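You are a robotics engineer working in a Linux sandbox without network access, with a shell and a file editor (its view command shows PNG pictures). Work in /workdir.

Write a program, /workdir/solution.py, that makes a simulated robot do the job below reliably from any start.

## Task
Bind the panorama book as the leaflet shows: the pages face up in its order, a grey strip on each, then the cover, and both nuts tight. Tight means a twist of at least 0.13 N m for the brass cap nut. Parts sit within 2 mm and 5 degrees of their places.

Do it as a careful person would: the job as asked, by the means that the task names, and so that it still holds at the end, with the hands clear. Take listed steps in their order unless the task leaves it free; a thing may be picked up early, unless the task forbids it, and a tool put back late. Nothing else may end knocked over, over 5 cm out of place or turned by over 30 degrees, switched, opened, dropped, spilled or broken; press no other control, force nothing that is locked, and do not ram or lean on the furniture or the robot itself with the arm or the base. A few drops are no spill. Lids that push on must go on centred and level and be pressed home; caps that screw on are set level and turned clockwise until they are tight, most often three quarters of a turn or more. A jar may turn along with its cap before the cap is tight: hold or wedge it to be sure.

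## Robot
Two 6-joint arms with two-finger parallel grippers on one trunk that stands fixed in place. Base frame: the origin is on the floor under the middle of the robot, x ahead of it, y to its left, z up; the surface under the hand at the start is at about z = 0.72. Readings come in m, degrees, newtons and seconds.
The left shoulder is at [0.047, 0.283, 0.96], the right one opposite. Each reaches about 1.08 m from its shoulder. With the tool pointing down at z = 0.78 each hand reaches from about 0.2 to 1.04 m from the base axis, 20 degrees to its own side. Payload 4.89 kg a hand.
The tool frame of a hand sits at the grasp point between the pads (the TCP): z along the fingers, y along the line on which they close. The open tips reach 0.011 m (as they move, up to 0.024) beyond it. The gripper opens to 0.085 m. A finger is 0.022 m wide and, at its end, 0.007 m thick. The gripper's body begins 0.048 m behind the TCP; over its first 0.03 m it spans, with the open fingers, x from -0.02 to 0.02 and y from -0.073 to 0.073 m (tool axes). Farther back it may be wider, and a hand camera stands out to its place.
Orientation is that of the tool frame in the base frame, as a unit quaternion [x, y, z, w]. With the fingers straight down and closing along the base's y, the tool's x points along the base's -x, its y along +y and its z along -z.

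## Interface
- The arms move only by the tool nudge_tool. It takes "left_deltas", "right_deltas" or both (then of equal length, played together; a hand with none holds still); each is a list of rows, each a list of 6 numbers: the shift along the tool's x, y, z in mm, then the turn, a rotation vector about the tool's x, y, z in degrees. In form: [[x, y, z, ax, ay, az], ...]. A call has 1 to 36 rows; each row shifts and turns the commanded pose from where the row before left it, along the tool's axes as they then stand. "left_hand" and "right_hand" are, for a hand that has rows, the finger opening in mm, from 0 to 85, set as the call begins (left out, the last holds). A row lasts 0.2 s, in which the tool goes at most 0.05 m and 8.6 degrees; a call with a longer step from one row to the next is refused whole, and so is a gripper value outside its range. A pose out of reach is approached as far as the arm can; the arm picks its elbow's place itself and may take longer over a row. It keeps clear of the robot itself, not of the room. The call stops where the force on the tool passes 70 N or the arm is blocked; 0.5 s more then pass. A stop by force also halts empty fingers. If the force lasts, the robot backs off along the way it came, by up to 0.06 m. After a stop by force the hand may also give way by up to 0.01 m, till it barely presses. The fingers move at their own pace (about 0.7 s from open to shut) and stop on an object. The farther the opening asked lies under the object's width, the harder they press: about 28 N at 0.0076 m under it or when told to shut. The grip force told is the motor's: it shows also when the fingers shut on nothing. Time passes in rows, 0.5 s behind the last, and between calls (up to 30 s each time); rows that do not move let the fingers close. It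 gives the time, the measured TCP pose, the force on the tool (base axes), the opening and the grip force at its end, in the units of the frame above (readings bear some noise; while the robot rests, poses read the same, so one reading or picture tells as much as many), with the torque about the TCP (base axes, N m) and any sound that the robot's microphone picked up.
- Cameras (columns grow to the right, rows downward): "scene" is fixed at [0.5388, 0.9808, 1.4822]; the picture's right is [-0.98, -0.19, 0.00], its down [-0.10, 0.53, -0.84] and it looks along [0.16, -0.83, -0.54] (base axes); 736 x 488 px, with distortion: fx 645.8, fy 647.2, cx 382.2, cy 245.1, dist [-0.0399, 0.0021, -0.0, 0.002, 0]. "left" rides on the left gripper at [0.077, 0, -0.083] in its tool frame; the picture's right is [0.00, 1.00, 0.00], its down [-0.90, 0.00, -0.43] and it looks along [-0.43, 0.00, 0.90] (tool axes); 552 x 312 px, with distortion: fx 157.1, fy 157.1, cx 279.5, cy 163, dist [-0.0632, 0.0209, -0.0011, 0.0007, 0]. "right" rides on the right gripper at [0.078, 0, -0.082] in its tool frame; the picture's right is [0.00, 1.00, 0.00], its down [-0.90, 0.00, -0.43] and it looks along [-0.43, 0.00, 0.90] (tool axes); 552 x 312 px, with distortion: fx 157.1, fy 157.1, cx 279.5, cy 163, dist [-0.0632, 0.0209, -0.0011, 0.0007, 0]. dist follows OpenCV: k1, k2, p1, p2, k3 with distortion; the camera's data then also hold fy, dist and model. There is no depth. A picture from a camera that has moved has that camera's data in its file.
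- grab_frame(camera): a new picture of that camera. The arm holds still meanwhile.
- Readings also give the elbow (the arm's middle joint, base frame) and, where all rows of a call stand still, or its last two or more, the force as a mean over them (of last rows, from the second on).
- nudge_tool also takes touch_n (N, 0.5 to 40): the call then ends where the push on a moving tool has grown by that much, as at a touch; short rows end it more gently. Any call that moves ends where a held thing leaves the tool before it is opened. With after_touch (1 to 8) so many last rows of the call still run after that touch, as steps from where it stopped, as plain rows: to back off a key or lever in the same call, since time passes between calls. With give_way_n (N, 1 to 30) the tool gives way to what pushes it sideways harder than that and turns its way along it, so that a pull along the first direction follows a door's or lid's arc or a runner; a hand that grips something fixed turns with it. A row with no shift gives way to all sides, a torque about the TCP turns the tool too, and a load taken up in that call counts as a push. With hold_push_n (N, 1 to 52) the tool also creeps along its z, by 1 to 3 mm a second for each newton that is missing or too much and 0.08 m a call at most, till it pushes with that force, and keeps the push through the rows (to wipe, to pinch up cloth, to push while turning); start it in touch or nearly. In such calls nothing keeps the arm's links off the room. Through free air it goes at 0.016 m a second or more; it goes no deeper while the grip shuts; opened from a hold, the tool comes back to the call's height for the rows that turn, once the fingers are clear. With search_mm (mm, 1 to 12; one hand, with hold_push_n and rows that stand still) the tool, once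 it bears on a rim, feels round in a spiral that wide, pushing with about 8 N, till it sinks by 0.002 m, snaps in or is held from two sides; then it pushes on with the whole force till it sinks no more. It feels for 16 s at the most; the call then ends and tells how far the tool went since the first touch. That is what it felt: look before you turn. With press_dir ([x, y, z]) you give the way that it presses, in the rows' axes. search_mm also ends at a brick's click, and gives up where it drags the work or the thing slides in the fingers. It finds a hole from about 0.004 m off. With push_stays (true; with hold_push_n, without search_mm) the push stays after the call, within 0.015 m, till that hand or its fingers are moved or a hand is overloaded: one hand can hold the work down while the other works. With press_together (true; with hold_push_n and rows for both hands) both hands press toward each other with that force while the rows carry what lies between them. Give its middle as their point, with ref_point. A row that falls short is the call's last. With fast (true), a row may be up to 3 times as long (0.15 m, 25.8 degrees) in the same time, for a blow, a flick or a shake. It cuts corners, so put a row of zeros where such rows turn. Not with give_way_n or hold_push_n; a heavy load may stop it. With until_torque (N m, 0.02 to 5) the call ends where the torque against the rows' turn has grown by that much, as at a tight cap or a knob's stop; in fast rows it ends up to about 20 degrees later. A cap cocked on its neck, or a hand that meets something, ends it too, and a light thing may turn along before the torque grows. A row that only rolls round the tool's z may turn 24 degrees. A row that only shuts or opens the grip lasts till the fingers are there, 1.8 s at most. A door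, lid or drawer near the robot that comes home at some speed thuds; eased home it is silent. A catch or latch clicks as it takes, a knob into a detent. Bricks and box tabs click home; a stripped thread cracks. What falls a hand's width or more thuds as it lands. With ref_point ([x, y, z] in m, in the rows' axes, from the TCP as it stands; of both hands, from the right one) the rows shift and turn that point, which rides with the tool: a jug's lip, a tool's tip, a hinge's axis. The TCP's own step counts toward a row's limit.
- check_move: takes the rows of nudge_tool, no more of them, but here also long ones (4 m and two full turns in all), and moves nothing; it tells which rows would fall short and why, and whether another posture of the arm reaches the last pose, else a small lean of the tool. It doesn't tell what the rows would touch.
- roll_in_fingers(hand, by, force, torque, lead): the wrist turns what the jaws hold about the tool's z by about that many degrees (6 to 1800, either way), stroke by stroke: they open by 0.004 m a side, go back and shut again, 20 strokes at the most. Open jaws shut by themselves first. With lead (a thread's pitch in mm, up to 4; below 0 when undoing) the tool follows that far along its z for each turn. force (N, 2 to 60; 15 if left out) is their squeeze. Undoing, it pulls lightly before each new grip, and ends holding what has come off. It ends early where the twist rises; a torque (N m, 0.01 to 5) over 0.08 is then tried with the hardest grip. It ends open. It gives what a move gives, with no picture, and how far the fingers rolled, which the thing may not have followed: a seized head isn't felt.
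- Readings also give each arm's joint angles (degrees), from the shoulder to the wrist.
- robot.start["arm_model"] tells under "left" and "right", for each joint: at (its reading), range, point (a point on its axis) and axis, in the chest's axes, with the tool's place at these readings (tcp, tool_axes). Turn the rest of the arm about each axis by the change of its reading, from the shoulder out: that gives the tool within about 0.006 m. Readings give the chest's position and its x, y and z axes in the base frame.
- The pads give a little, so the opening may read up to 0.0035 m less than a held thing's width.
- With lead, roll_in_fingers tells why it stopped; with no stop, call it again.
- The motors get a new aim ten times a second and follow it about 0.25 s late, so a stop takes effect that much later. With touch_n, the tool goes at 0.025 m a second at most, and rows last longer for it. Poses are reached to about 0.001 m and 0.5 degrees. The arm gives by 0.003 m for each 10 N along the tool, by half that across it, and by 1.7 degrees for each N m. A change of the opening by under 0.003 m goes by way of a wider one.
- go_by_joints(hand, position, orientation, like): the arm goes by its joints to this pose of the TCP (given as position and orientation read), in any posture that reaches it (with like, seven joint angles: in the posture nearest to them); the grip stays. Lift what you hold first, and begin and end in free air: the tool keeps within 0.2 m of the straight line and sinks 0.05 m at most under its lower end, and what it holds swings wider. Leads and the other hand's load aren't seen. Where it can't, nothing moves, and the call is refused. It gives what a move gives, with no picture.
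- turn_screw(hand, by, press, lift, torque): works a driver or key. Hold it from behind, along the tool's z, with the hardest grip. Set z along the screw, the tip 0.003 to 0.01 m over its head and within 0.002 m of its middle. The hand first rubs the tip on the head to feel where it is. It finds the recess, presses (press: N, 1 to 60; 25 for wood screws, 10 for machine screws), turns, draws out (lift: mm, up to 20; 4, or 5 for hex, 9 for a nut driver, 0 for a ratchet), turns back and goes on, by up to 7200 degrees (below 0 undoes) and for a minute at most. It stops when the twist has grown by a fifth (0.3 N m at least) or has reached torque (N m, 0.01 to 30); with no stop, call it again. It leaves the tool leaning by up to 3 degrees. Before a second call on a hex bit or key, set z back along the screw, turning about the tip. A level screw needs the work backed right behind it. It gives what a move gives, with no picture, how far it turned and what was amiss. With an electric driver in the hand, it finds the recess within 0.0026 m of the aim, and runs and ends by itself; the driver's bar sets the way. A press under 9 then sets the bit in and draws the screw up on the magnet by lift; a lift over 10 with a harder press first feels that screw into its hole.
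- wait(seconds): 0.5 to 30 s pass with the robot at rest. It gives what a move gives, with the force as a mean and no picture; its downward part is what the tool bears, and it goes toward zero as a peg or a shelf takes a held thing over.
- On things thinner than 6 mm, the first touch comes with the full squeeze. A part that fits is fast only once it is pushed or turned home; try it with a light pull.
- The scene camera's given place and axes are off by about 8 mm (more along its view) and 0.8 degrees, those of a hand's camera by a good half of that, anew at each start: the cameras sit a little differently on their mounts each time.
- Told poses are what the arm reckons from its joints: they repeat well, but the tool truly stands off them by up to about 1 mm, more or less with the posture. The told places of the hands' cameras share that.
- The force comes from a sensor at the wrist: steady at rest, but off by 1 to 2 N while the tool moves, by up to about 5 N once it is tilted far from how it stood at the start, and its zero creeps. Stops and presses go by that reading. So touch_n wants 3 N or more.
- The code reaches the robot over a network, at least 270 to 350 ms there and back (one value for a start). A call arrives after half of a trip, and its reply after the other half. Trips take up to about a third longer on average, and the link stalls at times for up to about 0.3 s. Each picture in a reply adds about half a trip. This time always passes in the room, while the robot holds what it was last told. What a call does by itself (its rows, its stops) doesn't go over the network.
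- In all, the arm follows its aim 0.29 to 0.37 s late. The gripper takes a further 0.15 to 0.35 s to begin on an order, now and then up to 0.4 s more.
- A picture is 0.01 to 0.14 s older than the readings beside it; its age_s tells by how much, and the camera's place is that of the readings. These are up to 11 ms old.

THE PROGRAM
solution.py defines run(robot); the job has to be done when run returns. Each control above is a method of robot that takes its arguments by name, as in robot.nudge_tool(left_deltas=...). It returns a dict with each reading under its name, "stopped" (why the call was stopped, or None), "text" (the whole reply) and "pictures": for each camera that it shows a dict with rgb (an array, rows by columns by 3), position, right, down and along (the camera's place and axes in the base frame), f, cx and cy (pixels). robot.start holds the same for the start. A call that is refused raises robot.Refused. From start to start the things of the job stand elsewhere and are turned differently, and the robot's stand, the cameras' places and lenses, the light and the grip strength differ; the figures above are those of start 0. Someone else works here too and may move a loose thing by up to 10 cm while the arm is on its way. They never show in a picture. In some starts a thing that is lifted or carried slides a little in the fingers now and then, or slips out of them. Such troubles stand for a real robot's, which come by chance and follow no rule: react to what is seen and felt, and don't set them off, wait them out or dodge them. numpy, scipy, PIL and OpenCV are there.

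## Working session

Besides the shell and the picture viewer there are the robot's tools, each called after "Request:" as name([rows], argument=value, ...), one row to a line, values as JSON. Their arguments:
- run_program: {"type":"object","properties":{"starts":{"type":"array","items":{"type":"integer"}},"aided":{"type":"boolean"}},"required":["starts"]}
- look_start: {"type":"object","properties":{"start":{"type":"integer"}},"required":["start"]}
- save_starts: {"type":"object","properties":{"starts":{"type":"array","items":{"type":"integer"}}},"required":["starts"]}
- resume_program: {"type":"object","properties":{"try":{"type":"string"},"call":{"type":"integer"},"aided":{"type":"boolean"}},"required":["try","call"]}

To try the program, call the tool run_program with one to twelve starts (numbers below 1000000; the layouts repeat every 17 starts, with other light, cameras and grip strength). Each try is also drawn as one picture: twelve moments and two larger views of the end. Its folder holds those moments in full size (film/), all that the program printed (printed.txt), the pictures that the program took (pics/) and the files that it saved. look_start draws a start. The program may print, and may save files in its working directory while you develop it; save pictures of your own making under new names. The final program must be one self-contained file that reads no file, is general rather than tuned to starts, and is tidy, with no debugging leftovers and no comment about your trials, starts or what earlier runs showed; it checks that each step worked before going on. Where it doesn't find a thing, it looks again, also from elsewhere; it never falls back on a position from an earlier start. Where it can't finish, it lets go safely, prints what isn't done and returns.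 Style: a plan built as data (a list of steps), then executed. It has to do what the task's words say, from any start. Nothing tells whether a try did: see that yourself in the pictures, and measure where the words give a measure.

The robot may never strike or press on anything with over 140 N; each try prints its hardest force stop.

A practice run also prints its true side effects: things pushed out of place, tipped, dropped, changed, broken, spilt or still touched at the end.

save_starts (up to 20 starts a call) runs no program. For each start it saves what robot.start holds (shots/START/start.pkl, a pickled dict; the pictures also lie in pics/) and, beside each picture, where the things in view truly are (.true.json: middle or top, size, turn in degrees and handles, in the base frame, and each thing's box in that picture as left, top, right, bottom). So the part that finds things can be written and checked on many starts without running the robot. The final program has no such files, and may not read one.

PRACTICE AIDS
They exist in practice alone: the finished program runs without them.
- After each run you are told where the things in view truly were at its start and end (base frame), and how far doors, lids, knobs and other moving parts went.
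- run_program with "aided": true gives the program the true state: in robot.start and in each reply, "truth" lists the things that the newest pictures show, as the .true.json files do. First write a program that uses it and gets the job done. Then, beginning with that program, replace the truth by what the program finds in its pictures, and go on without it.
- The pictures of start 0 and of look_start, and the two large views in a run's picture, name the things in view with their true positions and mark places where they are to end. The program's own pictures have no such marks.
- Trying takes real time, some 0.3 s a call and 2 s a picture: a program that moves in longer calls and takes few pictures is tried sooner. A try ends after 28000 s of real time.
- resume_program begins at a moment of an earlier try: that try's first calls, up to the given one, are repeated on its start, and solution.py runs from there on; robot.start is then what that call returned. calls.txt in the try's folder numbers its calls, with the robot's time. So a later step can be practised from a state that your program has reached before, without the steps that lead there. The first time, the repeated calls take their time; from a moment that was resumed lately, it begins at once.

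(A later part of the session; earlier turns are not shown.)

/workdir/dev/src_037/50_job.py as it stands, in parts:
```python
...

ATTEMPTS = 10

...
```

```bash
cd /workdir; cat src/35_scene.py
```

```text
def measure_anew(guess, views):
    """As measure, but also trying what the guess is easily mistaken for."""
    def likelihood(candidate):
        return candidate.score - 0.002 * slope(candidate.pose) + 0.12 * (candidate.kind == "rest")

    thing = measure(guess, views)
    kind, rivals = thing.kind, []
    if kind in ("cover", "book") or (kind in PAGE_ORDER and thing.score < 0.6):
        rivals.append(Thing(kind, thing.pose @ turn("z", 180)))
    if kind in RESTS:
        rivals += [Thing(other, thing.pose @ pose((0, y, 0))) for other in RESTS for y in (-10, 10) if other != kind]
    if thing.score < 0.75 and thing.shape.play[3]:
        level = levelled(thing.pose, thing.pose[2, 3] + 3)
        rivals += [Thing(kind, level @ turn("x", roll)) for roll in (-78, -50, -22, 22, 50, 78)]
        rivals += [Thing(kind, thing.pose @ pose((x, 0, 0))) for x in (range(-45, 46, 15) if kind == "strip" else (0,))]
    return max([thing] + [measure(rival, views) for rival in rivals], key=likelihood)


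COMPASS = np.array([turn("z", angle)[:3, 0] for angle in range(0, 360, 15)])
NUT_RIMS = np.vstack([NUT_RADIUS * COMPASS, NUT_RADIUS * COMPASS + NUT * UP])


def fit_nut(guess, views, play):
    """The nut, moved to where its outline matches the yellow in the pictures best. Its score is their correlation."""
    windows = []
    for view in views:
        pixels = view.project(guess.centre) + lattice(*[range(-22, 23)] * 2)[None]
        yellow = np.clip(view.camera.tone[1] - log_colours(sample(view.rgb, pixels))[..., 1], 0.1, 0.55)
        clear = sample(view.clear, pixels) > 0.99
        if clear.mean() > 0.3:
            windows.append((view, pixels[clear] @ COMPASS[:, :2].T, unit(yellow[clear] - yellow[clear].mean())))

    def misfit(x):
        rims, gaps = apply(guess.pose @ twist(x * play) @ TUMBLES[guess.tumble], NUT_RIMS), [x / 100]
        for view, spans, yellow in windows:
            drawn = np.tanh(((view.project(rims) @ COMPASS[:, :2].T).max(0) - spans).min(1))
            gaps.append(unit(drawn - drawn.mean()) - yellow)
        return np.hstack(gaps)

    fit = least_squares(misfit, np.zeros(6), max_nfev=15)
    return replace(guess, pose=guess.pose @ twist(fit.x * play), score=1 - fit.cost / max(len(windows), 1))


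def bore_shade(nut, views):
    """How much darker than its rim the nut's bore looks in the views that face it; an even 0.3 if none does."""
    place, shades = nut.pose @ TUMBLES[nut.tumble], []
    for view in views:
        if unit(apply(inverse(place), view.pose[:3, 3]))[2] < -0.25:
            bore, rim = np.log(sample(view.rgb[..., 0], view.project(apply(place, [2 * COMPASS, 6 * COMPASS]))) + 4)
            shades.append(np.median(rim) - np.quantile(bore, 0.25))
    return max(shades, default=0.3)


def measure_nut(guess, views, relief):
    """The nut as close views show it: what it lies on, and which way up."""
    place, play = fit_nut(Thing("nut", guess.pose), views, np.array([3, 3, 3, 0, 0, 0])).pose, np.array([3, 3, 3, 0, 0, 0.5])
    gap = relief.room(place, np.zeros((1, 3)), 0)
    if -3 < gap < 6:
        place, play = shifted(place, -UP * gap), play * SLIDING
    upright = fit_nut(Thing("nut", place), views, play)
    lying = max((fit_nut(Thing("nut", place @ turn("z", yaw), tumble=90), views, play) for yaw in (0, 60, 120)), key=lambda nut: nut.score)
    ways = [upright, replace(upright, tumble=180), lying, replace(lying, pose=lying.pose @ turn("z", 180))]
    print("   nut", "gap %.1f" % gap, ["%.3f %.2f" % (nut.score, bore_shade(nut, views)) for nut in ways])  # DEV
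    nut = max(ways, key=lambda nut: nut.score + 0.05 * bore_shade(nut, views))
    return replace(nut, score=rate(nut, views)[1])


class Chart:
    """What the views show, laid out on level planes over the table, one map for each colour."""

    CELL, MARGIN, BORDER = 2.0, 280.0, 115

    def __init__(self, views):
        places = np.array([view.pose[:2, 3] for view in views])
        self.views, self.planes = views, {}
        self.origin = places.min(0) - self.MARGIN
        self.size = np.ceil((np.ptp(places, axis=0) + 2 * self.MARGIN) / self.CELL).astype(int)
        self.cells = self.origin + self.CELL * lattice(*map(range, self.size)).reshape(*self.size, 2)
        self.open = np.ones(self.size, np.uint8)

    def pixels(self, points):
        return ((points[..., :2] - self.origin) / self.CELL)[..., ::-1]

    def plane(self, height):
        if height not in self.planes:
            maps, total = np.zeros((len(LAYER), *self.size), np.float32), np.zeros(self.size, np.float32)
            for view in self.views:
                corner = ((view.pose[:2, 3] - self.MARGIN - self.origin) / self.CELL).astype(int)
                window = tuple(slice(c, c + int(2 * self.MARGIN / self.CELL)) for c in corner)
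                cells = self.cells[window]
                pixels = view.project(np.dstack([cells, np.full(cells.shape[:2], height)])).astype(np.float32)
                slant = np.linalg.norm(cells - view.pose[:2, 3], axis=2) / (view.pose[2, 3] - height)
                weight = (sample(view.clear, pixels) * np.exp(-3 * slant ** 2)).astype(np.float32)
                total[window] += weight
                for layer, colour in zip(maps, np.split(view.layers, len(LAYER))):
                    layer[window] += weight * sample(colour, pixels)
            self.planes[height] = maps / (255 * (total + 1e-3))
        return self.planes[height] * self.open

    def patch(self, thing, margin):
        points = thing.shape.corners
        points = apply(thing.pose, points + margin * np.sign(points - points.mean(0)) * (1, 1, 0))
        return cv2.fillConvexPoly(np.zeros_like(self.open), cv2.convexHull(self.pixels(points).round().astype(np.int32)), 1)

    def close(self, thing):
        """Takes the thing's patch out of the maps."""
        self.open &= 1 - self.patch(thing, 2)

    def table(self):
        """A map of as much of the table as the views show: how far inside its edge each cell lies."""
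        ground = cv2.blur(self.plane(TABLE)[LAYER["ground"]], (3, 3)) > 0.6
        ground = cv2.morphologyEx(ground.astype(np.uint8), cv2.MORPH_OPEN, np.ones((9, 9), np.uint8))
        parts = cv2.findContours(cv2.dilate(ground, np.ones((41, 41), np.uint8)), cv2.RETR_EXTERNAL, cv2.CHAIN_APPROX_NONE)[0]
        ground &= cv2.fillPoly(np.zeros_like(ground), [max(parts, key=cv2.contourArea)], 1)
        top = cv2.fillConvexPoly(np.zeros_like(ground), cv2.convexHull(cv2.findNonZero(ground)), 1)
        return cv2.distanceTransform(top, cv2.DIST_L2, 3) * self.CELL

    def best_guess(self, kind, levels=None):
        """The level pose at which a kind of thing matches the maps best."""
        shape, best = SHAPES[kind], Thing(kind, np.eye(4))
        width = np.ptp(shape.points, axis=0)[:2].min()
        stride = 1 if kind in ("strip", "nut") else 3 if kind in RESTS else 2
        yaws = {"nut": (0,), "leaflet": range(-120, -59, 2)}.get(kind, range(0, 180 if shape.half_turn else 360, 4))
        # A part that leans looks narrower, and the middle of a strip may be hidden.
        variants = [(0.7, 0)] * bool(shape.play[3]) + [(1, 0)] + [(0.4, 0), (1, -45), (1, 45)] * (kind == "strip")
        for level in levels or shape.levels:
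            maps = self.plane(TABLE + min((0, 5, 13, 22, 33, 44, 55, 66), key=lambda z: abs(z - level - np.median(shape.spots[:, 2]))))
            around = cv2.blur(maps[shape.layer[0]], (int(width / self.CELL) + 3,) * 2)[::stride, ::stride]
            seeds = np.argwhere(around > min(0.6 * around.max(), 0.2 if kind == "strip" else 0.4)) * stride
            if around.max() < 0.06:
                continue
            maps = np.pad(maps, ((0, 0), (0, self.BORDER), (0, self.BORDER)))
            steps = np.array([maps.shape[2], 1])
            for yaw, (narrowing, slide) in itertools.product(yaws, variants):
                local = turn("z", yaw) @ pose((slide, 0, 0))
                offsets = (apply(local, shape.spots * (1, narrowing, 1))[:, :2] / self.CELL).round().astype(int)
                spots = offsets @ steps + shape.spot_layer * maps[0].size
                scores = maps.ravel()[(seeds @ steps)[:, None] + spots] @ np.float32(shape.spot_weight)
                if scores.max() > best.score:
                    best = Thing(kind, pose(np.r_[self.cells[tuple(seeds[scores.argmax()])], TABLE + level]) @ local, scores.max())
        return best


def shared(thing, other, solids=slice(None)):
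    """Which spots of a thing's rim lie over or under the other thing, or some of its solids."""
    points = apply(inverse(other.pose) @ thing.pose, thing.shape.spots[thing.shape.inside])[:, :2]
    box = np.reshape(other.shape.solids[solids], (-1, 3, 2))[:, :2]
    return np.all((points > box.min((0, 2))) & (points < box.max((0, 2))), 1)


def overlap(thing, other):
    return shared(thing, other).mean()


def way_out(strip, page):
    """The shortest slide, in its own axes, that takes a strip out of a page without more of it going into the frame."""
    for length, angle in lattice(range(5, 200, 5), range(0, 360, 5)):
        slide = length * turn("z", angle)[:3, 0]
        if not overlap(Thing("strip", strip.pose @ pose(slide)), page):
            way = [shared(Thing("strip", strip.pose @ pose(slide * share)), page, slice(1)) for share in np.linspace(0, 1, 8)]
            if np.mean(np.any(way, 0) & ~way[0]) < 0.04:
                return slide
    raise Trouble("the strip has no way out of the page")


def hides(page, strip, views):
    """Whether the views show the page and not the strip where the two cross."""
    spots, rated = np.flatnonzero(shared(strip, page)), best_views(strip, views)
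    return len(spots) > 2 and bool(rated) and np.quantile(spot_values(strip.shape, strip.pose[None], rated)[1][0, spots], 0.35) < 0.3


def lies_on(upper, lower):
    points = apply(inverse(upper.pose) @ lower.pose, lower.shape.face)
    below = np.all(np.abs(points[:, :2]) < upper.shape.corners[:, :2].max(0) - 0.5, 1)
    return below.sum() > 1 and upper.under != lower.kind and (lower.under == upper.kind or points[below, 2].mean() < 2.8)


def apart(thing, other):
    return np.linalg.norm(thing.centre - other.centre)


# Kinds that are searched for together, how many of them at most, and the match that is enough.
SEARCH = (((*PAGE_ORDER, "cover"), 6, 0.5), (("strip",), 6, 0.25), (("nut",), 3, 0.4), (RESTS, 4, 0.35))
HIDING = {"book": (np.eye(4), (-HALF_LENGTH, HALF_LENGTH, -HALF_WIDTH, HALF_WIDTH, 0, POST + 4)),
          "leaflet": (turn("x", -25), (-225, 225, -5, 10, -5, 310))}


class Scene:
    """The things on the table, as last seen."""

    def __init__(self, views):
        self.things, self.fixed, self.stack = [], {}, []
        self.overview = Chart(views)
        self.table = self.overview.table()
        for kind in ("leaflet", "book"):
            shown = self.masked(views)
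            chart, found = Chart(shown), []
            for _ in range(2):
                guess = chart.best_guess(kind)
                if guess.score > 0.3:
                    found.append(measure_anew(guess, shown))
                    chart.close(guess)
            if any(thing.score > 0.45 for thing in found):
                self.fixed[kind] = max(found, key=lambda thing: thing.score)

    @property
    def level(self):
        """How high the bound parts stand on the back cover."""
        return sum(RISE[thing.kind] for thing in self.stack)

    @property
    def everything(self):
        return self.things + self.stack + list(self.fixed.values())

    def of_kind(self, *kinds):
        return [thing for thing in self.things if thing.kind in kinds]

    def lying_on(self, thing):
        return [other for other in self.of_kind(*RISE) if other is not thing and lies_on(other, thing)]

    def holder(self, thing):
        """The bound page that a thing is wedged in, if there is one."""
        return next((page for page in self.stack if page.kind == thing.under and overlap(thing, page)), None)

    def on_book(self):
        """The loose things that stick in the bound pages or lie on them."""
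        top = Thing("cover", shifted(self.fixed["book"].pose, UP * (self.level - COVER)))
        return [thing for thing in self.things if self.holder(thing)] or self.lying_on(top)

    def inside_table(self, points):
        return sample(self.table, self.overview.pixels(points))

    def possible(self, thing, others):
        """Whether a thing can lie as it seems to: on the table, and not where one of the others is."""
        limit = {"nut": 0.1, "strip": 0.35}.get(thing.kind, 0.6)
        return (np.mean(self.inside_table(apply(thing.pose, thing.shape.sole)[None]) > 0) > 0.3
                and all(overlap(thing, other) < limit for other in others))

    def masked(self, views, subject=None):
        """The views, less what lies off the table, the leaflet and, unless the subject lies on it, the book."""
        masked = []
        for view in views:
            rays = view.camera.rays @ view.pose[:3, :3].T
            ground = view.pose[:3, 3] + rays * (view.pose[2, 3] - TABLE) / np.maximum(-rays[..., 2:], 1e-3)
            hidden = self.inside_table(ground) < 3
            for kind, thing in self.fixed.items():
                if not (kind == "book" and subject and overlap(subject, thing)):
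                    hidden |= view.shows(thing.pose @ HIDING[kind][0], HIDING[kind][1])
            masked.append(view.without(hidden))
        return masked

    def update(self, views):
        """Checks the known things against the views and adds what else they show."""
        whole, views = views, self.masked(views)
        chart, things = Chart(views), []
        for kinds, count, enough in SEARCH:
            sure, doubtful, unseen = [], [], []
            for thing in (thing for thing in self.things if thing.kind in kinds):
                shown, score = rate(thing, views)
                if shown < 0.6:
                    unseen.append(thing)
                elif score > (0.7 * thing.score if thing.kind in RESTS else 0.68):
                    sure.append(thing)
                elif score > 0.6 * enough:
                    doubtful.append(measure(thing, views, 0.5))
            for thing in sure + unseen:
                chart.close(thing)
            known = sure + unseen + [thing for thing in things if thing.kind == "yellow" and "nut" in kinds]
            sure += self.search(chart, kinds, count - len(sure), enough, known, [thing.kind for thing in sure + self.stack])
            for thing in [thing for thing in doubtful if thing.score > 0.8 * enough] + unseen:
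                if all(other.kind != thing.kind for other in sure) if kinds[0] in PAGE_ORDER else self.possible(thing, sure):
                    sure.append(thing)
                    chart.close(thing)
            things += sure
        self.things = things
        for strip in self.of_kind("strip"):
            if rate(strip, views)[0] > 0.6 and not self.holder(strip):
                strip.under = next((page.kind for page in self.of_kind(*PAGE_ORDER, "cover") if hides(page, strip, views)), None)
        self.search_wedged(whole)

    def review(self, thing, views):
        """Takes in close views of a thing and of what lies round it. Returns the thing as it is now, if it is there."""
        if overlap(thing, self.fixed["book"]):
            self.things.remove(thing)
            self.search_book(thing, self.masked(views, thing))
        self.update(views)
        found = min(self.of_kind(thing.kind), key=lambda other: apart(other, thing), default=None)
        if not found or apart(found, thing) > 50:
            return None
        self.things.remove(found)
        shown = self.masked(views, found)
        if found.kind == "nut":
            seen = measure_nut(found, shown, Relief(self.everything))
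        else:
            seen = found if self.holder(found) else self.rested(measure_anew(found, shown), shown)
        if seen.score < 0.2:
            return None
        self.things.append(replace(seen, closeups=views, under=found.under))
        return self.things[-1]

    def rested(self, thing, views):
        """The part, measured again with a known height if it lies flat on a rest."""
        heights = apply(thing.pose, thing.shape.sole)[:, 2]
        level = min(TABLE + BOARD, TABLE + RAIL, key=lambda level: abs(level - heights.mean()))
        if (np.ptp(heights) < 6 and slope(thing.pose) < 12 and abs(level - heights.mean()) < 4.5
                and any(overlap(thing, rest) > 0.4 for rest in self.of_kind(*RESTS))
                and not any(overlap(thing, other) for other in self.of_kind(*RISE))):
            return replace(thing, pose=fit_edges(thing.shape, levelled(thing.pose, level), views, thing.shape.play * SLIDING))
        return thing

    def search_book(self, guess, views):
        """Looks for a part that should lie on the book or half on it."""
        known = [thing for thing in self.things + self.stack[-1:] if thing.kind == guess.kind]
        seen = measure_anew(guess, views)
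        if seen.score < 0.6:
            chart = Chart(views)
            for thing in known:
                chart.close(thing)
            guess = chart.best_guess(guess.kind, (BED + self.level, BED + (self.level + POST) / 2, BED + POST))
            if guess.score > 0.15:
                seen = max(seen, measure_anew(guess, views), key=lambda thing: thing.score)
        if seen.score > 0.35 and all(apart(seen, thing) > 6 for thing in known):
            self.things.append(seen)

    def search_wedged(self, views):
        """Looks for a strip that sticks in a bound page, having come along with it."""
        chart, found = Chart(self.masked(views, self.fixed["book"])), []
        for page in (page for page in self.stack if page.kind in PAGE_ORDER):
            chart.open = chart.patch(page, 70) - chart.patch(page, 3)
            for _ in range(3):
                guess = chart.best_guess("strip", (page.pose[2, 3] + 1 - TABLE,))
                if guess.score < 0.12:
                    break
                chart.close(guess)
                strip = measure(guess, chart.views, freedom=SLIDING)
                sticks_out = np.max(np.abs(apply(inverse(page.pose) @ strip.pose, strip.shape.corners))[:, :2] - (X, Y)) > 16
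                if strip.score > 0.2 and sticks_out and hides(page, strip, chart.views):
                    print("   wedged?", page.kind, "%.2f %.2f %.2f" % (guess.score, strip.score, overlap(strip, page)), strip.centre.round())  # DEV
                    found.append(replace(strip, under=page.kind))
        if found:
            strip = max(found, key=lambda strip: strip.score)
            self.things = [thing for thing in self.things if thing.kind != "strip" or overlap(thing, strip) < 0.3] + [strip]

    def search(self, chart, kinds, count, enough, known, settled):
        """Up to `count` more things of these kinds, the best matches first."""
        single = kinds[0] in PAGE_ORDER
        guesses = {kind: chart.best_guess(kind) for kind in kinds if not (single and kind in settled)}
        found = []
        for _ in range(count + 3):
            guess = max(guesses.values(), key=lambda thing: thing.score, default=None)
            if guess is None or guess.score < 0.15 or len(found) >= count:
                break
            thing = measure_anew(guess, chart.views)
            if thing.score > enough and self.possible(thing, known + found):
                found.append(thing)
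                chart.close(thing)
                if single:
                    del guesses[thing.kind]
            elif single:
                del guesses[guess.kind]
                continue
            else:
                chart.close(guess)
            guesses = {kind: chart.best_guess(kind) if overlap(old, guess) > 0.1 or not single else old
                       for kind, old in guesses.items()}
        return found
```

```bash
cd /workdir/dev; PYTHONPATH=. python3 /tmp/e1.py; cd ..; python3 dev/mk.py; sed -i 's/^ATTEMPTS = 10/ATTEMPTS = 6/' solution.py; python3 -m py_compile solution.py; sed -n 445,492p src/50_job.py; rm -rf dev/src_037; cp -r src dev/src_037; grep -n "way_to_book" solution.py
```

```text
        rooms = relief.room([shifted(tool, UP * 5) for tool in tools], SHUT_FINGERS, 3)
        return np.array([tool for tool, room in zip(tools, rooms) if room > 0 and arm.reaches(shifted(tool, UP * 30), 6) and arm.reaches(tool, 6)])

    def unwedge(self, move):
        """Draws a strip out of the bound page that it sticks in, or part of the way, while the other hand holds the book down."""
        arm, helper, strip, free = move.arm, self.helper(move.arm), move.thing, False
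        tool = self.approach(arm, move.grasp)
        unloaded = arm.force, arm.torque
        self.close_on(arm, move.grasp, tool)
        try:
            arm.grip(0)
            self.hold_book(helper, move.brace)
            free = self.draw(arm, unit(move.shift), *unloaded)
        finally:
            strip.pose = arm.measured() @ arm.load.hold
            if not free:
                arm.load = None
                arm.follow(arm.path(arm.measured(), step=3.0), lag=30)
                arm.grip(move.grasp.opening)
            self.leave_book(helper, move.brace)
        if free:
            self.lift_off(arm, strip)
            self.put_down(arm, self.arms)
            self.measure_book()
        else:
            arm.lift(25)
            self.inspect(arm, strip)

    def beside(self, arm, brace, height):
        """The pose by way of which the helping hand comes and goes on its own side."""
        return arm.drawn_in(shifted(brace, (0, 150 * np.sign(arm.base[1]), height)))

    def hold_book(self, arm, brace):
        print("  brace", fmt(brace), fmt(inverse(self.scene.fixed["book"].pose) @ brace @ pose((0, 0, 24))), clearances([brace], self.helper(arm).aim).round())  # DEV
        arm.move(self.beside(arm, brace, 85), shifted(brace, UP * 25), opening=0)
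        if not arm.feel(shifted(brace, -UP * 8), slow=16):
            raise Trouble("the helping hand did not meet the book")
        arm.bear_down(HOLD_DOWN, *[arm.aim] * 4, push_stays=True)

    def leave_book(self, arm, brace):
        if distance(arm.aim, brace) < 40:
            arm.follow(arm.path(arm.drawn_in(shifted(arm.aim, UP * 45)), self.beside(arm, brace, 105), step=10.0), lag=50)
            arm.aim = arm.measured()
        self.park(arm)

    def draw(self, arm, way, force_zero, torque_zero):
        """Keeps up as hard a pull, along the held strip and across it, as the grip can bear. Tells whether it came free."""
        axes = levelled(arm.aim, 0)[:3, :2].T
```

Request:
run_program(starts=[66,83,85,75,79,81,69,72,77,63,90,91], aided=true)

```text
start 66: the program ran to its end; ended at 2599 s after 804 calls; force stops 0; side effects: none; picture: runs/037_start66/film.png
truly, at the start (base frame, m): red album page middle [0.698, -0.014, 0.74], turned -158.0 degrees; spacer strip middle [0.678, 0.084, 0.722], turned 173.0 degrees; yellow album page middle [0.741, -0.294, 0.74], turned -93.0 degrees; spacer strip middle [0.924, -0.032, 0.723], turned 99.0 degrees; green album page middle [0.934, 0.063, 0.723], turned -103.0 degrees; spacer strip middle [0.844, 0.175, 0.737], turned -95.0 degrees; blue album page middle [0.866, -0.252, 0.739], turned 59.0 degrees; spacer strip middle [0.697, -0.093, 0.739], turned -3.0 degrees; purple album page middle [0.649, 0.196, 0.74], turned 90.0 degrees; spacer strip middle [0.679, -0.153, 0.739], turned -13.0 degrees; front album cover middle [0.653, -0.29, 0.739], turned -93.0 degrees; brass cap nut middle [0.953, -0.221, 0.726], turned 81.0 degrees; brass cap nut middle [0.887, 0.082, 0.726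], turned 25.0 degrees; cover rest middle [0.741, -0.294, 0.728], turned -93.0 degrees; strip rest middle [0.7, -0.046, 0.728], turned -3.0 degrees; page rest middle [0.75, 0.211, 0.728], turned -89.0 degrees
truly, at the end (base frame, m): red album page middle [0.84, -0.051, 0.744], turned -89.0 degrees; spacer strip middle [0.859, -0.05, 0.766], turned 90.0 degrees; yellow album page middle [0.84, -0.051, 0.749], turned -89.0 degrees; spacer strip middle [0.86, -0.05, 0.761], turned -89.0 degrees; green album page middle [0.839, -0.05, 0.755], turned -89.0 degrees; spacer strip middle [0.859, -0.05, 0.756], turned 90.0 degrees; blue album page middle [0.84, -0.05, 0.76], turned -90.0 degrees; spacer strip middle [0.859, -0.05, 0.75], turned -89.0 degrees; purple album page middle [0.84, -0.05, 0.766], turned -90.0 degrees; spacer strip middle [0.86, -0.051, 0.745], turned 91.0 degrees; front album cover middle [0.84, -0.05, 0.77], turned -90.0 degrees; brass cap nut middle [0.86, -0.095, 0.778], turned -43.0 degrees; brass cap nut middle [0.86, -0.005, 0.778], turned -105.0 degrees; red clip cup middle [0.67, 0.56, 0.741], turned -90.0 degrees; green clip cup middle [0.67, 0.645, 0.741], turned -90.0 degrees; pen ring middle [0.67, 0.75, 0.728], turned -78.0 degrees
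 row 24 (right hand): the torque grew by the amount asked; the commanded pose is now the measured one
[803] == step withdraw
[804] The book is bound.
 real 6143 cpu 113

start 83: the program ran to its end; ended at 4253 s after 1277 calls; force stops 0; side effects: none; picture: runs/037_start83/film.png
truly, at the start (base frame, m): red album page middle [0.698, -0.014, 0.74], turned -158.0 degrees; spacer strip middle [0.678, 0.084, 0.722], turned 173.0 degrees; yellow album page middle [0.741, -0.294, 0.74], turned -93.0 degrees; spacer strip middle [0.924, -0.032, 0.723], turned 99.0 degrees; green album page middle [0.934, 0.063, 0.723], turned -103.0 degrees; spacer strip middle [0.844, 0.175, 0.737], turned -95.0 degrees; blue album page middle [0.866, -0.252, 0.739], turned 59.0 degrees; spacer strip middle [0.697, -0.093, 0.739], turned -3.0 degrees; purple album page middle [0.649, 0.196, 0.74], turned 90.0 degrees; spacer strip middle [0.679, -0.153, 0.739], turned -13.0 degrees; front album cover middle [0.653, -0.29, 0.739], turned -93.0 degrees; brass cap nut middle [0.953, -0.221, 0.726], turned 81.0 degrees; brass cap nut middle [0.887, 0.082, 0.726], turned 25.0 degrees; page rest middle [0.75, 0.211, 0.728], turned -89.0 degrees; strip rest middle [0.7, -0.046, 0.728], turned -3.0 degrees; cover rest middle [0.741, -0.294, 0.728], turned -93.0 degrees
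truly, at the end (base frame, m): red album page middle [0.84, -0.05, 0.744], turned -90.0 degrees; spacer strip middle [0.86, -0.05, 0.766], turned 90.0 degrees; yellow album page middle [0.84, -0.049, 0.749], turned -90.0 degrees; spacer strip middle [0.86, -0.049, 0.761], turned -90.0 degrees; green album page middle [0.84, -0.049, 0.755], turned -90.0 degrees; spacer strip middle [0.86, -0.049, 0.756], turned 91.0 degrees; blue album page middle [0.84, -0.049, 0.76], turned -90.0 degrees; spacer strip middle [0.86, -0.049, 0.75], turned 90.0 degrees; purple album page middle [0.84, -0.049, 0.766], turned -90.0 degrees; spacer strip middle [0.86, -0.05, 0.745], turned 90.0 degrees; front album cover middle [0.84, -0.049, 0.77], turned -89.0 degrees; brass cap nut middle [0.86, -0.095, 0.778], turned -35.0 degrees; brass cap nut middle [0.86, -0.005, 0.778], turned 121.0 degrees; red clip cup middle [0.67, 0.56, 0.741], turned -90.0 degrees; green clip cup middle [0.67, 0.645, 0.741], turned -90.0 degrees; pen ring middle [0.67, 0.75, 0.728], turned -78.0 degrees
row 3 (right hand): the torque grew by the amount asked; the commanded pose is now the measured one
[1276] == step withdraw
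[1277] The book is bound.
 real 10652 cpu 163

start 85: the program ran to its end; ended at 2157 s after 578 calls; force stops 0; side effects: none; picture: runs/037_start85/film.png
truly, at the start (base frame, m): red album page middle [0.666, -0.019, 0.74], turned 8.0 degrees; spacer strip middle [0.666, 0.055, 0.728], turned -18.0 degrees; yellow album page middle [0.768, -0.318, 0.74], turned -91.0 degrees; spacer strip middle [0.94, 0.146, 0.729], turned -92.0 degrees; green album page middle [0.912, 0.135, 0.734], turned 49.0 degrees; spacer strip middle [0.679, -0.068, 0.739], turned -1.0 degrees; blue album page middle [0.903, -0.306, 0.733], turned 75.0 degrees; spacer strip middle [0.589, 0.082, 0.722], turned 78.0 degrees; purple album page middle [0.724, 0.275, 0.732], turned -174.0 degrees; spacer strip middle [0.733, -0.116, 0.739], turned -124.0 degrees; front album cover middle [0.665, -0.355, 0.737], turned 79.0 degrees; brass cap nut middle [0.92, -0.115, 0.726], turned -41.0 degrees; brass cap nut middle [0.898, -0.004, 0.726], turned 76.0 degrees; cover rest middle [0.768, -0.318, 0.728], turned -91.0 degrees; page rest middle [0.755, 0.185, 0.728], turned -90.0 degrees; strip rest middle [0.679, -0.068, 0.728], turned -1.0 degrees
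truly, at the end (base frame, m): red album page middle [0.834, -0.012, 0.751], turned -99.0 degrees; spacer strip middle [0.665, 0.056, 0.728], turned -18.0 degrees; yellow album page middle [0.835, -0.012, 0.757], turned -99.0 degrees; spacer strip middle [0.802, -0.062, 0.763], turned 110.0 degrees; green album page middle [0.835, -0.012, 0.763], turned -99.0 degrees; spacer strip middle [0.854, -0.015, 0.758], turned -99.0 degrees; blue album page middle [0.903, -0.306, 0.733], turned 75.0 degrees; purple album page middle [0.724, 0.275, 0.732], turned -174.0 degrees; spacer strip middle [0.871, -0.051, 0.736], turned -102.0 degrees; front album cover middle [0.665, -0.355, 0.737], turned 79.0 degrees; brass cap nut middle [0.92, -0.115, 0.726], turned -41.0 degrees; brass cap nut middle [0.898, -0.004, 0.726], turned 76.0 degrees; yellow felt pen middle [0.8, 0.576, 0.795], turned -90.0 degrees; red felt pen middle [0.85, 0.576, 0.795], turned -90.0 degrees
done: thread strip; thread blue; thread strip; thread purple; thread strip; thread cover; screw 0; screw 1; tighten 1; tighten 0; tighten 1; withdraw
 real 4892 cpu 241

start 75: the program ran to its end; ended at 1879 s after 707 calls; force stops 1, the hardest at 70 N; side effects: none; picture: runs/037_start75/film.png
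truly, at the start (base frame, m): red album page middle [0.925, 0.17, 0.723], turned 62.0 degrees; spacer strip middle [0.59, 0.211, 0.722], turned -91.0 degrees; yellow album page middle [0.717, -0.084, 0.74], turned -14.0 degrees; spacer strip middle [0.655, 0.097, 0.736], turned -36.0 degrees; green album page middle [0.67, 0.24, 0.74], turned -90.0 degrees; spacer strip middle [0.713, -0.121, 0.73], turned 1.0 degrees; blue album page middle [0.907, -0.31, 0.736], turned -13.0 degrees; spacer strip middle [0.714, 0.026, 0.736], turned 47.0 degrees; purple album page middle [0.81, 0.163, 0.738], turned -89.0 degrees; spacer strip middle [0.932, -0.132, 0.722], turned -108.0 degrees; front album cover middle [0.631, -0.246, 0.736], turned -87.0 degrees; brass cap nut middle [0.952, 0.123, 0.726], turned 119.0 degrees; brass cap nut middle [0.899, 0.04, 0.726], turned 149.0 degrees; cover rest middle [0.761, -0.246, 0.728], turned -89.0 degrees; page rest middle [0.758, 0.24, 0.728], turned -90.0 degrees; strip rest middle [0.689, 0.017, 0.728], turned 2.0 degrees
truly, at the end (base frame, m): red album page middle [0.84, 0.0, 0.744], turned -90.0 degrees; spacer strip middle [0.859, 0.0, 0.745], turned 90.0 degrees; yellow album page middle [0.839, 0.0, 0.749], turned -90.0 degrees; spacer strip middle [0.859, 0.0, 0.75], turned 90.0 degrees; green album page middle [0.839, -0.001, 0.755], turned -90.0 degrees; spacer strip middle [0.86, 0.0, 0.756], turned -90.0 degrees; blue album page middle [0.839, 0.0, 0.76], turned -90.0 degrees; spacer strip middle [0.86, 0.0, 0.761], turned 90.0 degrees; purple album page middle [0.84, 0.0, 0.766], turned -90.0 degrees; spacer strip middle [0.86, -0.001, 0.766], turned 90.0 degrees; front album cover middle [0.84, 0.0,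 0.77], turned -90.0 degrees; brass cap nut middle [0.86, -0.046, 0.778], turned 53.0 degrees; brass cap nut middle [0.86, 0.044, 0.778], turned -141.0 degrees; yellow felt pen middle [0.8, 0.626, 0.795], turned -90.0 degrees; red felt pen middle [0.85, 0.626, 0.795], turned -90.0 degrees; blue felt pen middle [0.85, 0.674, 0.795], turned -90.0 degrees
n row 3 (right hand): the torque grew by the amount asked; the commanded pose is now the measured one
[706] == step withdraw
[707] The book is bound.
 real 2620 cpu 192

start 79: the program ran to its end; ended at 1392 s after 586 calls; force stops 0; side effects: none; picture: runs/037_start79/film.png
truly, at the start (base frame, m): red album page middle [0.944, 0.204, 0.725], turned -1.0 degrees; spacer strip middle [0.624, 0.128, 0.739], turned 71.0 degrees; yellow album page middle [0.779, -0.26, 0.739], turned -128.0 degrees; spacer strip middle [0.935, 0.134, 0.722], turned -122.0 degrees; green album page middle [0.728, -0.023, 0.739], turned 95.0 degrees; spacer strip middle [0.677, -0.174, 0.722], turned -5.0 degrees; blue album page middle [0.941, -0.25, 0.723], turned -72.0 degrees; spacer strip middle [0.962, 0.043, 0.722], turned 91.0 degrees; purple album page middle [0.765, 0.217, 0.74], turned -100.0 degrees; spacer strip middle [0.704, -0.081, 0.739], turned -1.0 degrees; front album cover middle [0.628, -0.379, 0.739], turned 98.0 degrees; brass cap nut middle [0.803, 0.062, 0.726], turned 170.0 degrees; brass cap nut middle [0.805, -0.179, 0.726], turned 121.0 degrees; cover rest middle [0.729, -0.307, 0.728], turned -85.0 degrees; strip rest middle [0.692, -0.051, 0.728], turned -5.0 degrees; page rest middle [0.734, 0.203, 0.728], turned -81.0 degrees
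truly, at the end (base frame, m): red album page middle [0.839, -0.05, 0.744], turned -90.0 degrees; yellow album page middle [0.839, -0.051, 0.749], turned -90.0 degrees; green album page middle [0.84, -0.051, 0.755], turned -90.0 degrees; blue album page middle [0.839, -0.05, 0.76], turned -90.0 degrees; spacer strip middle [0.86, -0.051, 0.766], turned 90.0 degrees; purple album page middle [0.84, -0.05, 0.766], turned -90.0 degrees; front album cover middle [0.84, -0.05, 0.77], turned -90.0 degrees; brass cap nut middle [0.86, -0.096, 0.778], turned -23.0 degrees; brass cap nut middle [0.86, -0.006, 0.778], turned 28.0 degrees
n row 3 (right hand): the torque grew by the amount asked; the commanded pose is now the measured one
[585] == step withdraw
[586] The book is bound.
 real 2014 cpu 174

start 81: the program ran to its end; ended at 1607 s after 675 calls; force stops 2, the hardest at 70 N; side effects: none; picture: runs/037_start81/film.png
truly, at the start (base frame, m): red album page middle [0.68, -0.016, 0.742], turned 60.0 degrees; spacer strip middle [0.64, 0.024, 0.737], turned 167.0 degrees; yellow album page middle [0.697, -0.165, 0.74], turned -169.0 degrees; spacer strip middle [0.631, -0.062, 0.738], turned 33.0 degrees; green album page middle [0.872, 0.093, 0.737], turned -18.0 degrees; spacer strip middle [0.92, 0.004, 0.728], turned 106.0 degrees; blue album page middle [0.871, -0.244, 0.732], turned -95.0 degrees; spacer strip middle [0.679, -0.12, 0.739], turned 3.0 degrees; purple album page middle [0.698, 0.214, 0.737], turned -149.0 degrees; spacer strip middle [0.718, -0.445, 0.73], turned -137.0 degrees; front album cover middle [0.656, -0.319, 0.737], turned 21.0 degrees; brass cap nut middle [0.995, 0.124, 0.726], turned 89.0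 degrees; brass cap nut middle [0.941, -0.113, 0.726], turned 12.0 degrees; page rest middle [0.755, 0.185, 0.728], turned -90.0 degrees; cover rest middle [0.748, -0.339, 0.728], turned -72.0 degrees; strip rest middle [0.678, -0.073, 0.728], turned 2.0 degrees
truly, at the end (base frame, m): red album page middle [0.839, -0.05, 0.744], turned -90.0 degrees; yellow album page middle [0.84, -0.051, 0.749], turned -89.0 degrees; green album page middle [0.84, -0.05, 0.755], turned -90.0 degrees; blue album page middle [0.84, -0.05, 0.76], turned -90.0 degrees; spacer strip middle [0.86, -0.05, 0.75], turned -90.0 degrees; purple album page middle [0.84, -0.05, 0.766], turned -90.0 degrees; spacer strip middle [0.86, -0.05, 0.745], turned -90.0 degrees; front album cover middle [0.84, -0.05, 0.77], turned -90.0 degrees; brass cap nut middle [0.86, -0.095, 0.778], turned 92.0 degrees; brass cap nut middle [0.86, -0.005, 0.778], turned 56.0 degrees; red clip cup middle [0.67, 0.56, 0.741], turned -90.0 degrees; green clip cup middle [0.67, 0.645, 0.741], turned -90.0 degrees; pen ring middle [0.67, 0.75, 0.728], turned -78.0 degrees; yellow felt pen middle [0.8, 0.576, 0.795], turned -90.0 degrees; orange felt pen middle [0.8, 0.624, 0.795], turned -90.0 degrees; red felt pen middle [0.85, 0.576, 0.795], turned -90.0 degrees
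n row 3 (right hand): the torque grew by the amount asked; the commanded pose is now the measured one
[674] == step withdraw
[675] The book is bound.
 real 2575 cpu 118

start 69: the program ran to its end; ended at 1484 s after 620 calls; force stops 0; side effects: none; picture: runs/037_start69/film.png
truly, at the start (base frame, m): red album page middle [0.898, 0.252, 0.733], turned 88.0 degrees; spacer strip middle [0.698, 0.093, 0.739], turned 0.0 degrees; yellow album page middle [0.708, -0.128, 0.733], turned -24.0 degrees; spacer strip middle [0.6, 0.041, 0.722], turned 95.0 degrees; green album page middle [0.712, 0.302, 0.738], turned -68.0 degrees; spacer strip middle [0.766, 0.109, 0.738], turned 172.0 degrees; blue album page middle [0.883, -0.258, 0.736], turned 107.0 degrees; spacer strip middle [0.914, 0.104, 0.723], turned 10.0 degrees; purple album page middle [0.691, 0.012, 0.74], turned -150.0 degrees; spacer strip middle [0.825, -0.098, 0.738], turned 31.0 degrees; front album cover middle [0.661, -0.349, 0.737], turned 114.0 degrees; brass cap nut middle [0.909, -0.123, 0.726], turned -69.0 degrees; brass cap nut middle [0.922, -0.023, 0.726], turned -61.0 degrees; page rest middle [0.756, 0.269, 0.728], turned -93.0 degrees; cover rest middle [0.755, -0.286, 0.728], turned -71.0 degrees; strip rest middle [0.698, 0.0, 0.728], turned 0.0 degrees
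truly, at the end (base frame, m): red album page middle [0.84, -0.001, 0.744], turned -90.0 degrees; spacer strip middle [0.859, -0.001, 0.745], turned -90.0 degrees; yellow album page middle [0.839, -0.001, 0.749], turned -90.0 degrees; spacer strip middle [0.86, -0.001, 0.766], turned -90.0 degrees; green album page middle [0.839, -0.001, 0.755], turned -91.0 degrees; spacer strip middle [0.859, -0.001, 0.756], turned -90.0 degrees; blue album page middle [0.839, 0.0, 0.76], turned -90.0 degrees; spacer strip middle [0.86, 0.0, 0.761], turned -90.0 degrees; purple album page middle [0.839, -0.001, 0.766], turned -90.0 degrees; spacer strip middle [0.859, -0.001, 0.75], turned 89.0 degrees; front album cover middle [0.839, 0.0, 0.77], turned -90.0 degrees; brass cap nut middle [0.86, 0.044, 0.778], turned 46.0 degrees; brass cap nut middle [0.86, -0.046, 0.778], turned -179.0 degrees; red felt pen middle [0.85, 0.626, 0.795], turned -90.0 degrees; blue felt pen middle [0.85, 0.674, 0.795], turned -90.0 degrees
n row 6 (right hand): the torque grew by the amount asked; the commanded pose is now the measured one
[619] == step withdraw
[620] The book is bound.
 real 2215 cpu 151

start 72: the program ran to its end; ended at 1424 s after 597 calls; force stops 0; side effects: none; picture: runs/037_start72/film.png
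truly, at the start (base frame, m): red album page middle [0.912, 0.216, 0.737], turned -133.0 degrees; spacer strip middle [0.76, 0.081, 0.722], turned 176.0 degrees; yellow album page middle [0.88, -0.297, 0.732], turned 38.0 degrees; spacer strip middle [0.694, -0.153, 0.739], turned 172.0 degrees; green album page middle [0.708, 0.179, 0.74], turned -87.0 degrees; spacer strip middle [0.698, -0.05, 0.739], turned 0.0 degrees; blue album page middle [0.681, 0.026, 0.74], turned -28.0 degrees; spacer strip middle [0.727, -0.188, 0.722], turned 7.0 degrees; purple album page middle [0.785, 0.238, 0.74], turned 87.0 degrees; spacer strip middle [0.723, -0.137, 0.736], turned 170.0 degrees; front album cover middle [0.696, -0.283, 0.735], turned 147.0 degrees; brass cap nut middle [0.637, 0.224, 0.726], turned -50.0 degrees; brass cap nut middle [0.946, -0.156, 0.726], turned -81.0 degrees; page rest middle [0.795, 0.183, 0.728], turned -87.0 degrees; cover rest middle [0.733, -0.294, 0.728], turned -93.0 degrees; red clip cup middle [0.67, 0.56, 0.741], turned -90.0 degrees
truly, at the end (base frame, m): red album page middle [0.84, -0.05, 0.744], turned -90.0 degrees; spacer strip middle [0.86, -0.05, 0.766], turned -90.0 degrees; yellow album page middle [0.839, -0.05, 0.749], turned -90.0 degrees; spacer strip middle [0.86, -0.05, 0.745], turned -90.0 degrees; green album page middle [0.84, -0.05, 0.755], turned -89.0 degrees; spacer strip middle [0.86, -0.05, 0.761], turned -90.0 degrees; blue album page middle [0.839, -0.05, 0.76], turned -90.0 degrees; spacer strip middle [0.86, -0.05, 0.756], turned 90.0 degrees; purple album page middle [0.84, -0.05, 0.766], turned -90.0 degrees; spacer strip middle [0.86, -0.05, 0.75], turned 90.0 degrees; front album cover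 middle [0.84, -0.049, 0.77], turned -90.0 degrees; brass cap nut middle [0.86, -0.005, 0.778], turned 180.0 degrees; brass cap nut middle [0.86, -0.095, 0.778], turned 69.0 degrees; red clip cup middle [0.67, 0.56, 0.741], turned -90.0 degrees; green clip cup middle [0.67, 0.645, 0.741], turned -90.0 degrees; pen ring middle [0.67, 0.75, 0.728], turned -78.0 degrees
n row 3 (right hand): the torque grew by the amount asked; the commanded pose is now the measured one
[596] == step withdraw
[597] The book is bound.
 real 2108 cpu 121

start 77: the program ran to its end; ended at 1534 s after 642 calls; force stops 0; side effects: none; picture: runs/037_start77/film.png
truly, at the start (base frame, m): red album page middle [0.928, 0.201, 0.723], turned -85.0 degrees; spacer strip middle [0.862, 0.113, 0.737], turned 81.0 degrees; yellow album page middle [0.87, -0.364, 0.74], turned -151.0 degrees; spacer strip middle [0.698, -0.003, 0.739], turned 0.0 degrees; green album page middle [0.673, 0.156, 0.737], turned -94.0 degrees; spacer strip middle [0.853, -0.212, 0.733], turned 24.0 degrees; blue album page middle [0.661, -0.051, 0.738], turned -2.0 degrees; spacer strip middle [0.871, -0.326, 0.73], turned 152.0 degrees; purple album page middle [0.759, 0.14, 0.739], turned -80.0 degrees; spacer strip middle [0.942, -0.159, 0.722], turned -104.0 degrees; front album cover middle [0.67, -0.271, 0.739], turned -99.0 degrees; brass cap nut middle [0.915, -0.047, 0.726], turned 151.0 degrees; brass cap nut middle [0.961, 0.021, 0.726], turned 70.0 degrees; page rest middle [0.755, 0.185, 0.728], turned -90.0 degrees; strip rest middle [0.698, -0.05, 0.728], turned 0.0 degrees; cover rest middle [0.757, -0.285, 0.728], turned -99.0 degrees
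truly, at the end (base frame, m): red album page middle [0.84, -0.051, 0.744], turned -90.0 degrees; spacer strip middle [0.86, -0.051, 0.761], turned 90.0 degrees; yellow album page middle [0.84, -0.051, 0.749], turned -90.0 degrees; spacer strip middle [0.859, -0.051, 0.745], turned -90.0 degrees; green album page middle [0.84, -0.051, 0.755], turned -90.0 degrees; spacer strip middle [0.86, -0.051, 0.756], turned -90.0 degrees; blue album page middle [0.84, -0.051, 0.76], turned -90.0 degrees; spacer strip middle [0.86, -0.05, 0.766], turned 90.0 degrees; purple album page middle [0.84, -0.05, 0.766], turned -90.0 degrees; spacer strip middle [0.86, -0.051, 0.75], turned -90.0 degrees; front album cover middle [0.84, -0.05, 0.77], turned -90.0 degrees; brass cap nut middle [0.86, -0.096, 0.778], turned -160.0 degrees; brass cap nut middle [0.86, -0.006, 0.778], turned 69.0 degrees; blue felt pen middle [0.85, 0.624, 0.795], turned -90.0 degrees
 row 10 (right hand): the torque grew by the amount asked; the commanded pose is now the measured one
[641] == step withdraw
[642] The book is bound.
 real 2078 cpu 200

start 63: the program ran to its end; ended at 1397 s after 616 calls; force stops 0; side effects: none; picture: runs/037_start63/film.png
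truly, at the start (base frame, m): red album page middle [0.915, 0.129, 0.727], turned 97.0 degrees; spacer strip middle [0.928, -0.058, 0.728], turned -88.0 degrees; yellow album page middle [0.677, -0.367, 0.737], turned -2.0 degrees; spacer strip middle [0.607, 0.134, 0.722], turned 73.0 degrees; green album page middle [0.664, 0.076, 0.74], turned -106.0 degrees; spacer strip middle [0.6, -0.211, 0.722], turned -81.0 degrees; blue album page middle [0.875, -0.254, 0.739], turned -39.0 degrees; spacer strip middle [0.728, -0.193, 0.735], turned 135.0 degrees; purple album page middle [0.692, 0.266, 0.734], turned 58.0 degrees; spacer strip middle [0.727, -0.087, 0.737], turned 176.0 degrees; front album cover middle [0.65, -0.24, 0.739], turned -76.0 degrees; brass cap nut middle [0.93, 0.018, 0.726], turned 10.0 degrees; brass cap nut middle [0.92, -0.228, 0.726], turned -171.0 degrees; cover rest middle [0.746, -0.302, 0.728], turned -92.0 degrees; page rest middle [0.76, 0.168, 0.728], turned -92.0 degrees; strip rest middle [0.696, -0.065, 0.728], turned -2.0 degrees
truly, at the end (base frame, m): red album page middle [0.84, -0.049, 0.744], turned -90.0 degrees; yellow album page middle [0.84, -0.05, 0.749], turned -90.0 degrees; green album page middle [0.84, -0.049, 0.755], turned -90.0 degrees; blue album page middle [0.84, -0.049, 0.76], turned -90.0 degrees; purple album page middle [0.84, -0.049, 0.766], turned -91.0 degrees; front album cover middle [0.841, -0.049, 0.77], turned -90.0 degrees; brass cap nut middle [0.86, -0.095, 0.778], turned 145.0 degrees; brass cap nut middle [0.86, -0.005, 0.778], turned 104.0 degrees; red clip cup middle [0.67, 0.56, 0.741], turned -90.0 degrees; green clip cup middle [0.67, 0.645, 0.741], turned -90.0 degrees;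 pen ring middle [0.67, 0.75, 0.728], turned -78.0 degrees; yellow felt pen middle [0.8, 0.576, 0.795], turned -90.0 degrees; orange felt pen middle [0.8, 0.624, 0.795], turned -90.0 degrees; red felt pen middle [0.85, 0.576, 0.795], turned -90.0 degrees; blue felt pen middle [0.85, 0.624, 0.795], turned -90.0 degrees; pen block middle [0.85, 0.6, 0.738], turned -90.0 degrees
n row 8 (right hand): the torque grew by the amount asked; the commanded pose is now the measured one
[615] == step withdraw
[616] The book is bound.
 real 2067 cpu 102

start 90: the program ran to its end; ended at 1620 s after 698 calls; force stops 0; side effects: none; picture: runs/037_start90/film.png
truly, at the start (base frame, m): red album page middle [0.915, 0.092, 0.74], turned 109.0 degrees; spacer strip middle [1.007, -0.069, 0.722], turned 80.0 degrees; yellow album page middle [0.805, -0.435, 0.74], turned -90.0 degrees; spacer strip middle [0.663, -0.222, 0.722], turned 89.0 degrees; green album page middle [0.703, -0.057, 0.74], turned -61.0 degrees; spacer strip middle [0.645, -0.148, 0.726], turned -122.0 degrees; blue album page middle [0.95, -0.356, 0.735], turned -127.0 degrees; spacer strip middle [0.769, -0.252, 0.736], turned 15.0 degrees; purple album page middle [0.805, 0.035, 0.74], turned -90.0 degrees; spacer strip middle [0.797, -0.159, 0.735], turned 90.0 degrees; front album cover middle [0.717, -0.435, 0.739], turned -90.0 degrees; brass cap nut middle [0.866, -0.072, 0.726], turned -148.0 degrees; brass cap nut middle [0.939, -0.27, 0.726], turned 51.0 degrees; page rest middle [0.805, 0.035, 0.728], turned -90.0 degrees; cover rest middle [0.805, -0.435, 0.728], turned -90.0 degrees; strip rest middle [0.748, -0.2, 0.728], turned 0.0 degrees
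truly, at the end (base frame, m): red album page middle [0.89, -0.199, 0.744], turned -90.0 degrees; yellow album page middle [0.89, -0.199, 0.749], turned -90.0 degrees; spacer strip middle [0.911, -0.199, 0.761], turned 90.0 degrees; green album page middle [0.89, -0.199, 0.755], turned -90.0 degrees; blue album page middle [0.891, -0.199, 0.76], turned -91.0 degrees; purple album page middle [0.89, -0.199, 0.766], turned -90.0 degrees; spacer strip middle [0.91, -0.199, 0.766], turned -90.0 degrees; front album cover middle [0.891, -0.199, 0.77], turned -90.0 degrees; brass cap nut middle [0.91, -0.155, 0.778], turned 113.0 degrees; brass cap nut middle [0.911, -0.245, 0.778], turned -58.0 degrees; pen ring middle [0.72, 0.6, 0.728], turned -78.0 degrees; green clip cup middle [0.72, 0.495, 0.741], turned -90.0 degrees; red clip cup middle [0.72, 0.41, 0.741], turned -90.0 degrees; orange felt pen middle [0.85, 0.474, 0.795], turned -90.0 degrees
 row 13 (right hand): the torque grew by the amount asked; the commanded pose is now the measured one
[697] == step withdraw
[698] The book is bound.
 real 2251 cpu 201

start 91: the program ran to its end; ended at 1630 s after 716 calls; force stops 0; side effects: none; picture: runs/037_start91/film.png
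truly, at the start (base frame, m): red album page middle [0.867, 0.28, 0.734], turned -92.0 degrees; spacer strip middle [0.66, 0.144, 0.738], turned -140.0 degrees; yellow album page middle [0.733, -0.282, 0.74], turned -91.0 degrees; spacer strip middle [0.867, 0.111, 0.726], turned -14.0 degrees; green album page middle [0.693, 0.272, 0.735], turned 180.0 degrees; spacer strip middle [0.621, -0.1, 0.722], turned 91.0 degrees; blue album page middle [0.809, -0.332, 0.739], turned -90.0 degrees; spacer strip middle [0.781, -0.056, 0.728], turned 91.0 degrees; purple album page middle [0.66, 0.029, 0.739], turned 176.0 degrees; spacer strip middle [0.705, -0.147, 0.739], turned 1.0 degrees; front album cover middle [0.623, -0.264, 0.739], turned -65.0 degrees; brass cap nut middle [0.933, 0.053, 0.726], turned -52.0 degrees; brass cap nut middle [0.902, -0.003, 0.726], turned 28.0 degrees; cover rest middle [0.733, -0.282, 0.728], turned -91.0 degrees; page rest middle [0.737, 0.199, 0.728], turned -85.0 degrees; strip rest middle [0.704, -0.053, 0.728], turned 1.0 degrees
truly, at the end (base frame, m): red album page middle [0.84, -0.049, 0.744], turned -91.0 degrees; spacer strip middle [0.86, -0.05, 0.75], turned 90.0 degrees; yellow album page middle [0.84, -0.05, 0.749], turned -90.0 degrees; spacer strip middle [0.86, -0.05, 0.756], turned 90.0 degrees; green album page middle [0.84, -0.05, 0.755], turned -90.0 degrees; spacer strip middle [0.86, -0.049, 0.761], turned -90.0 degrees; blue album page middle [0.841, -0.05, 0.76], turned -90.0 degrees; spacer strip middle [0.86, -0.049, 0.766], turned -90.0 degrees; purple album page middle [0.841, -0.049, 0.766], turned -90.0 degrees; spacer strip middle [0.86, -0.05, 0.745], turned -90.0 degrees; front album cover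 middle [0.84, -0.049, 0.77], turned -91.0 degrees; brass cap nut middle [0.86, -0.005, 0.778], turned -35.0 degrees; brass cap nut middle [0.86, -0.095, 0.778], turned -178.0 degrees; red clip cup middle [0.67, 0.56, 0.741], turned -90.0 degrees; yellow felt pen middle [0.8, 0.576, 0.795], turned -90.0 degrees; blue felt pen middle [0.85, 0.624, 0.795], turned -90.0 degrees
n row 5 (right hand): the torque grew by the amount asked; the commanded pose is now the measured one
[715] == step withdraw
[716] The book is bound.
 real 2265 cpu 157
```

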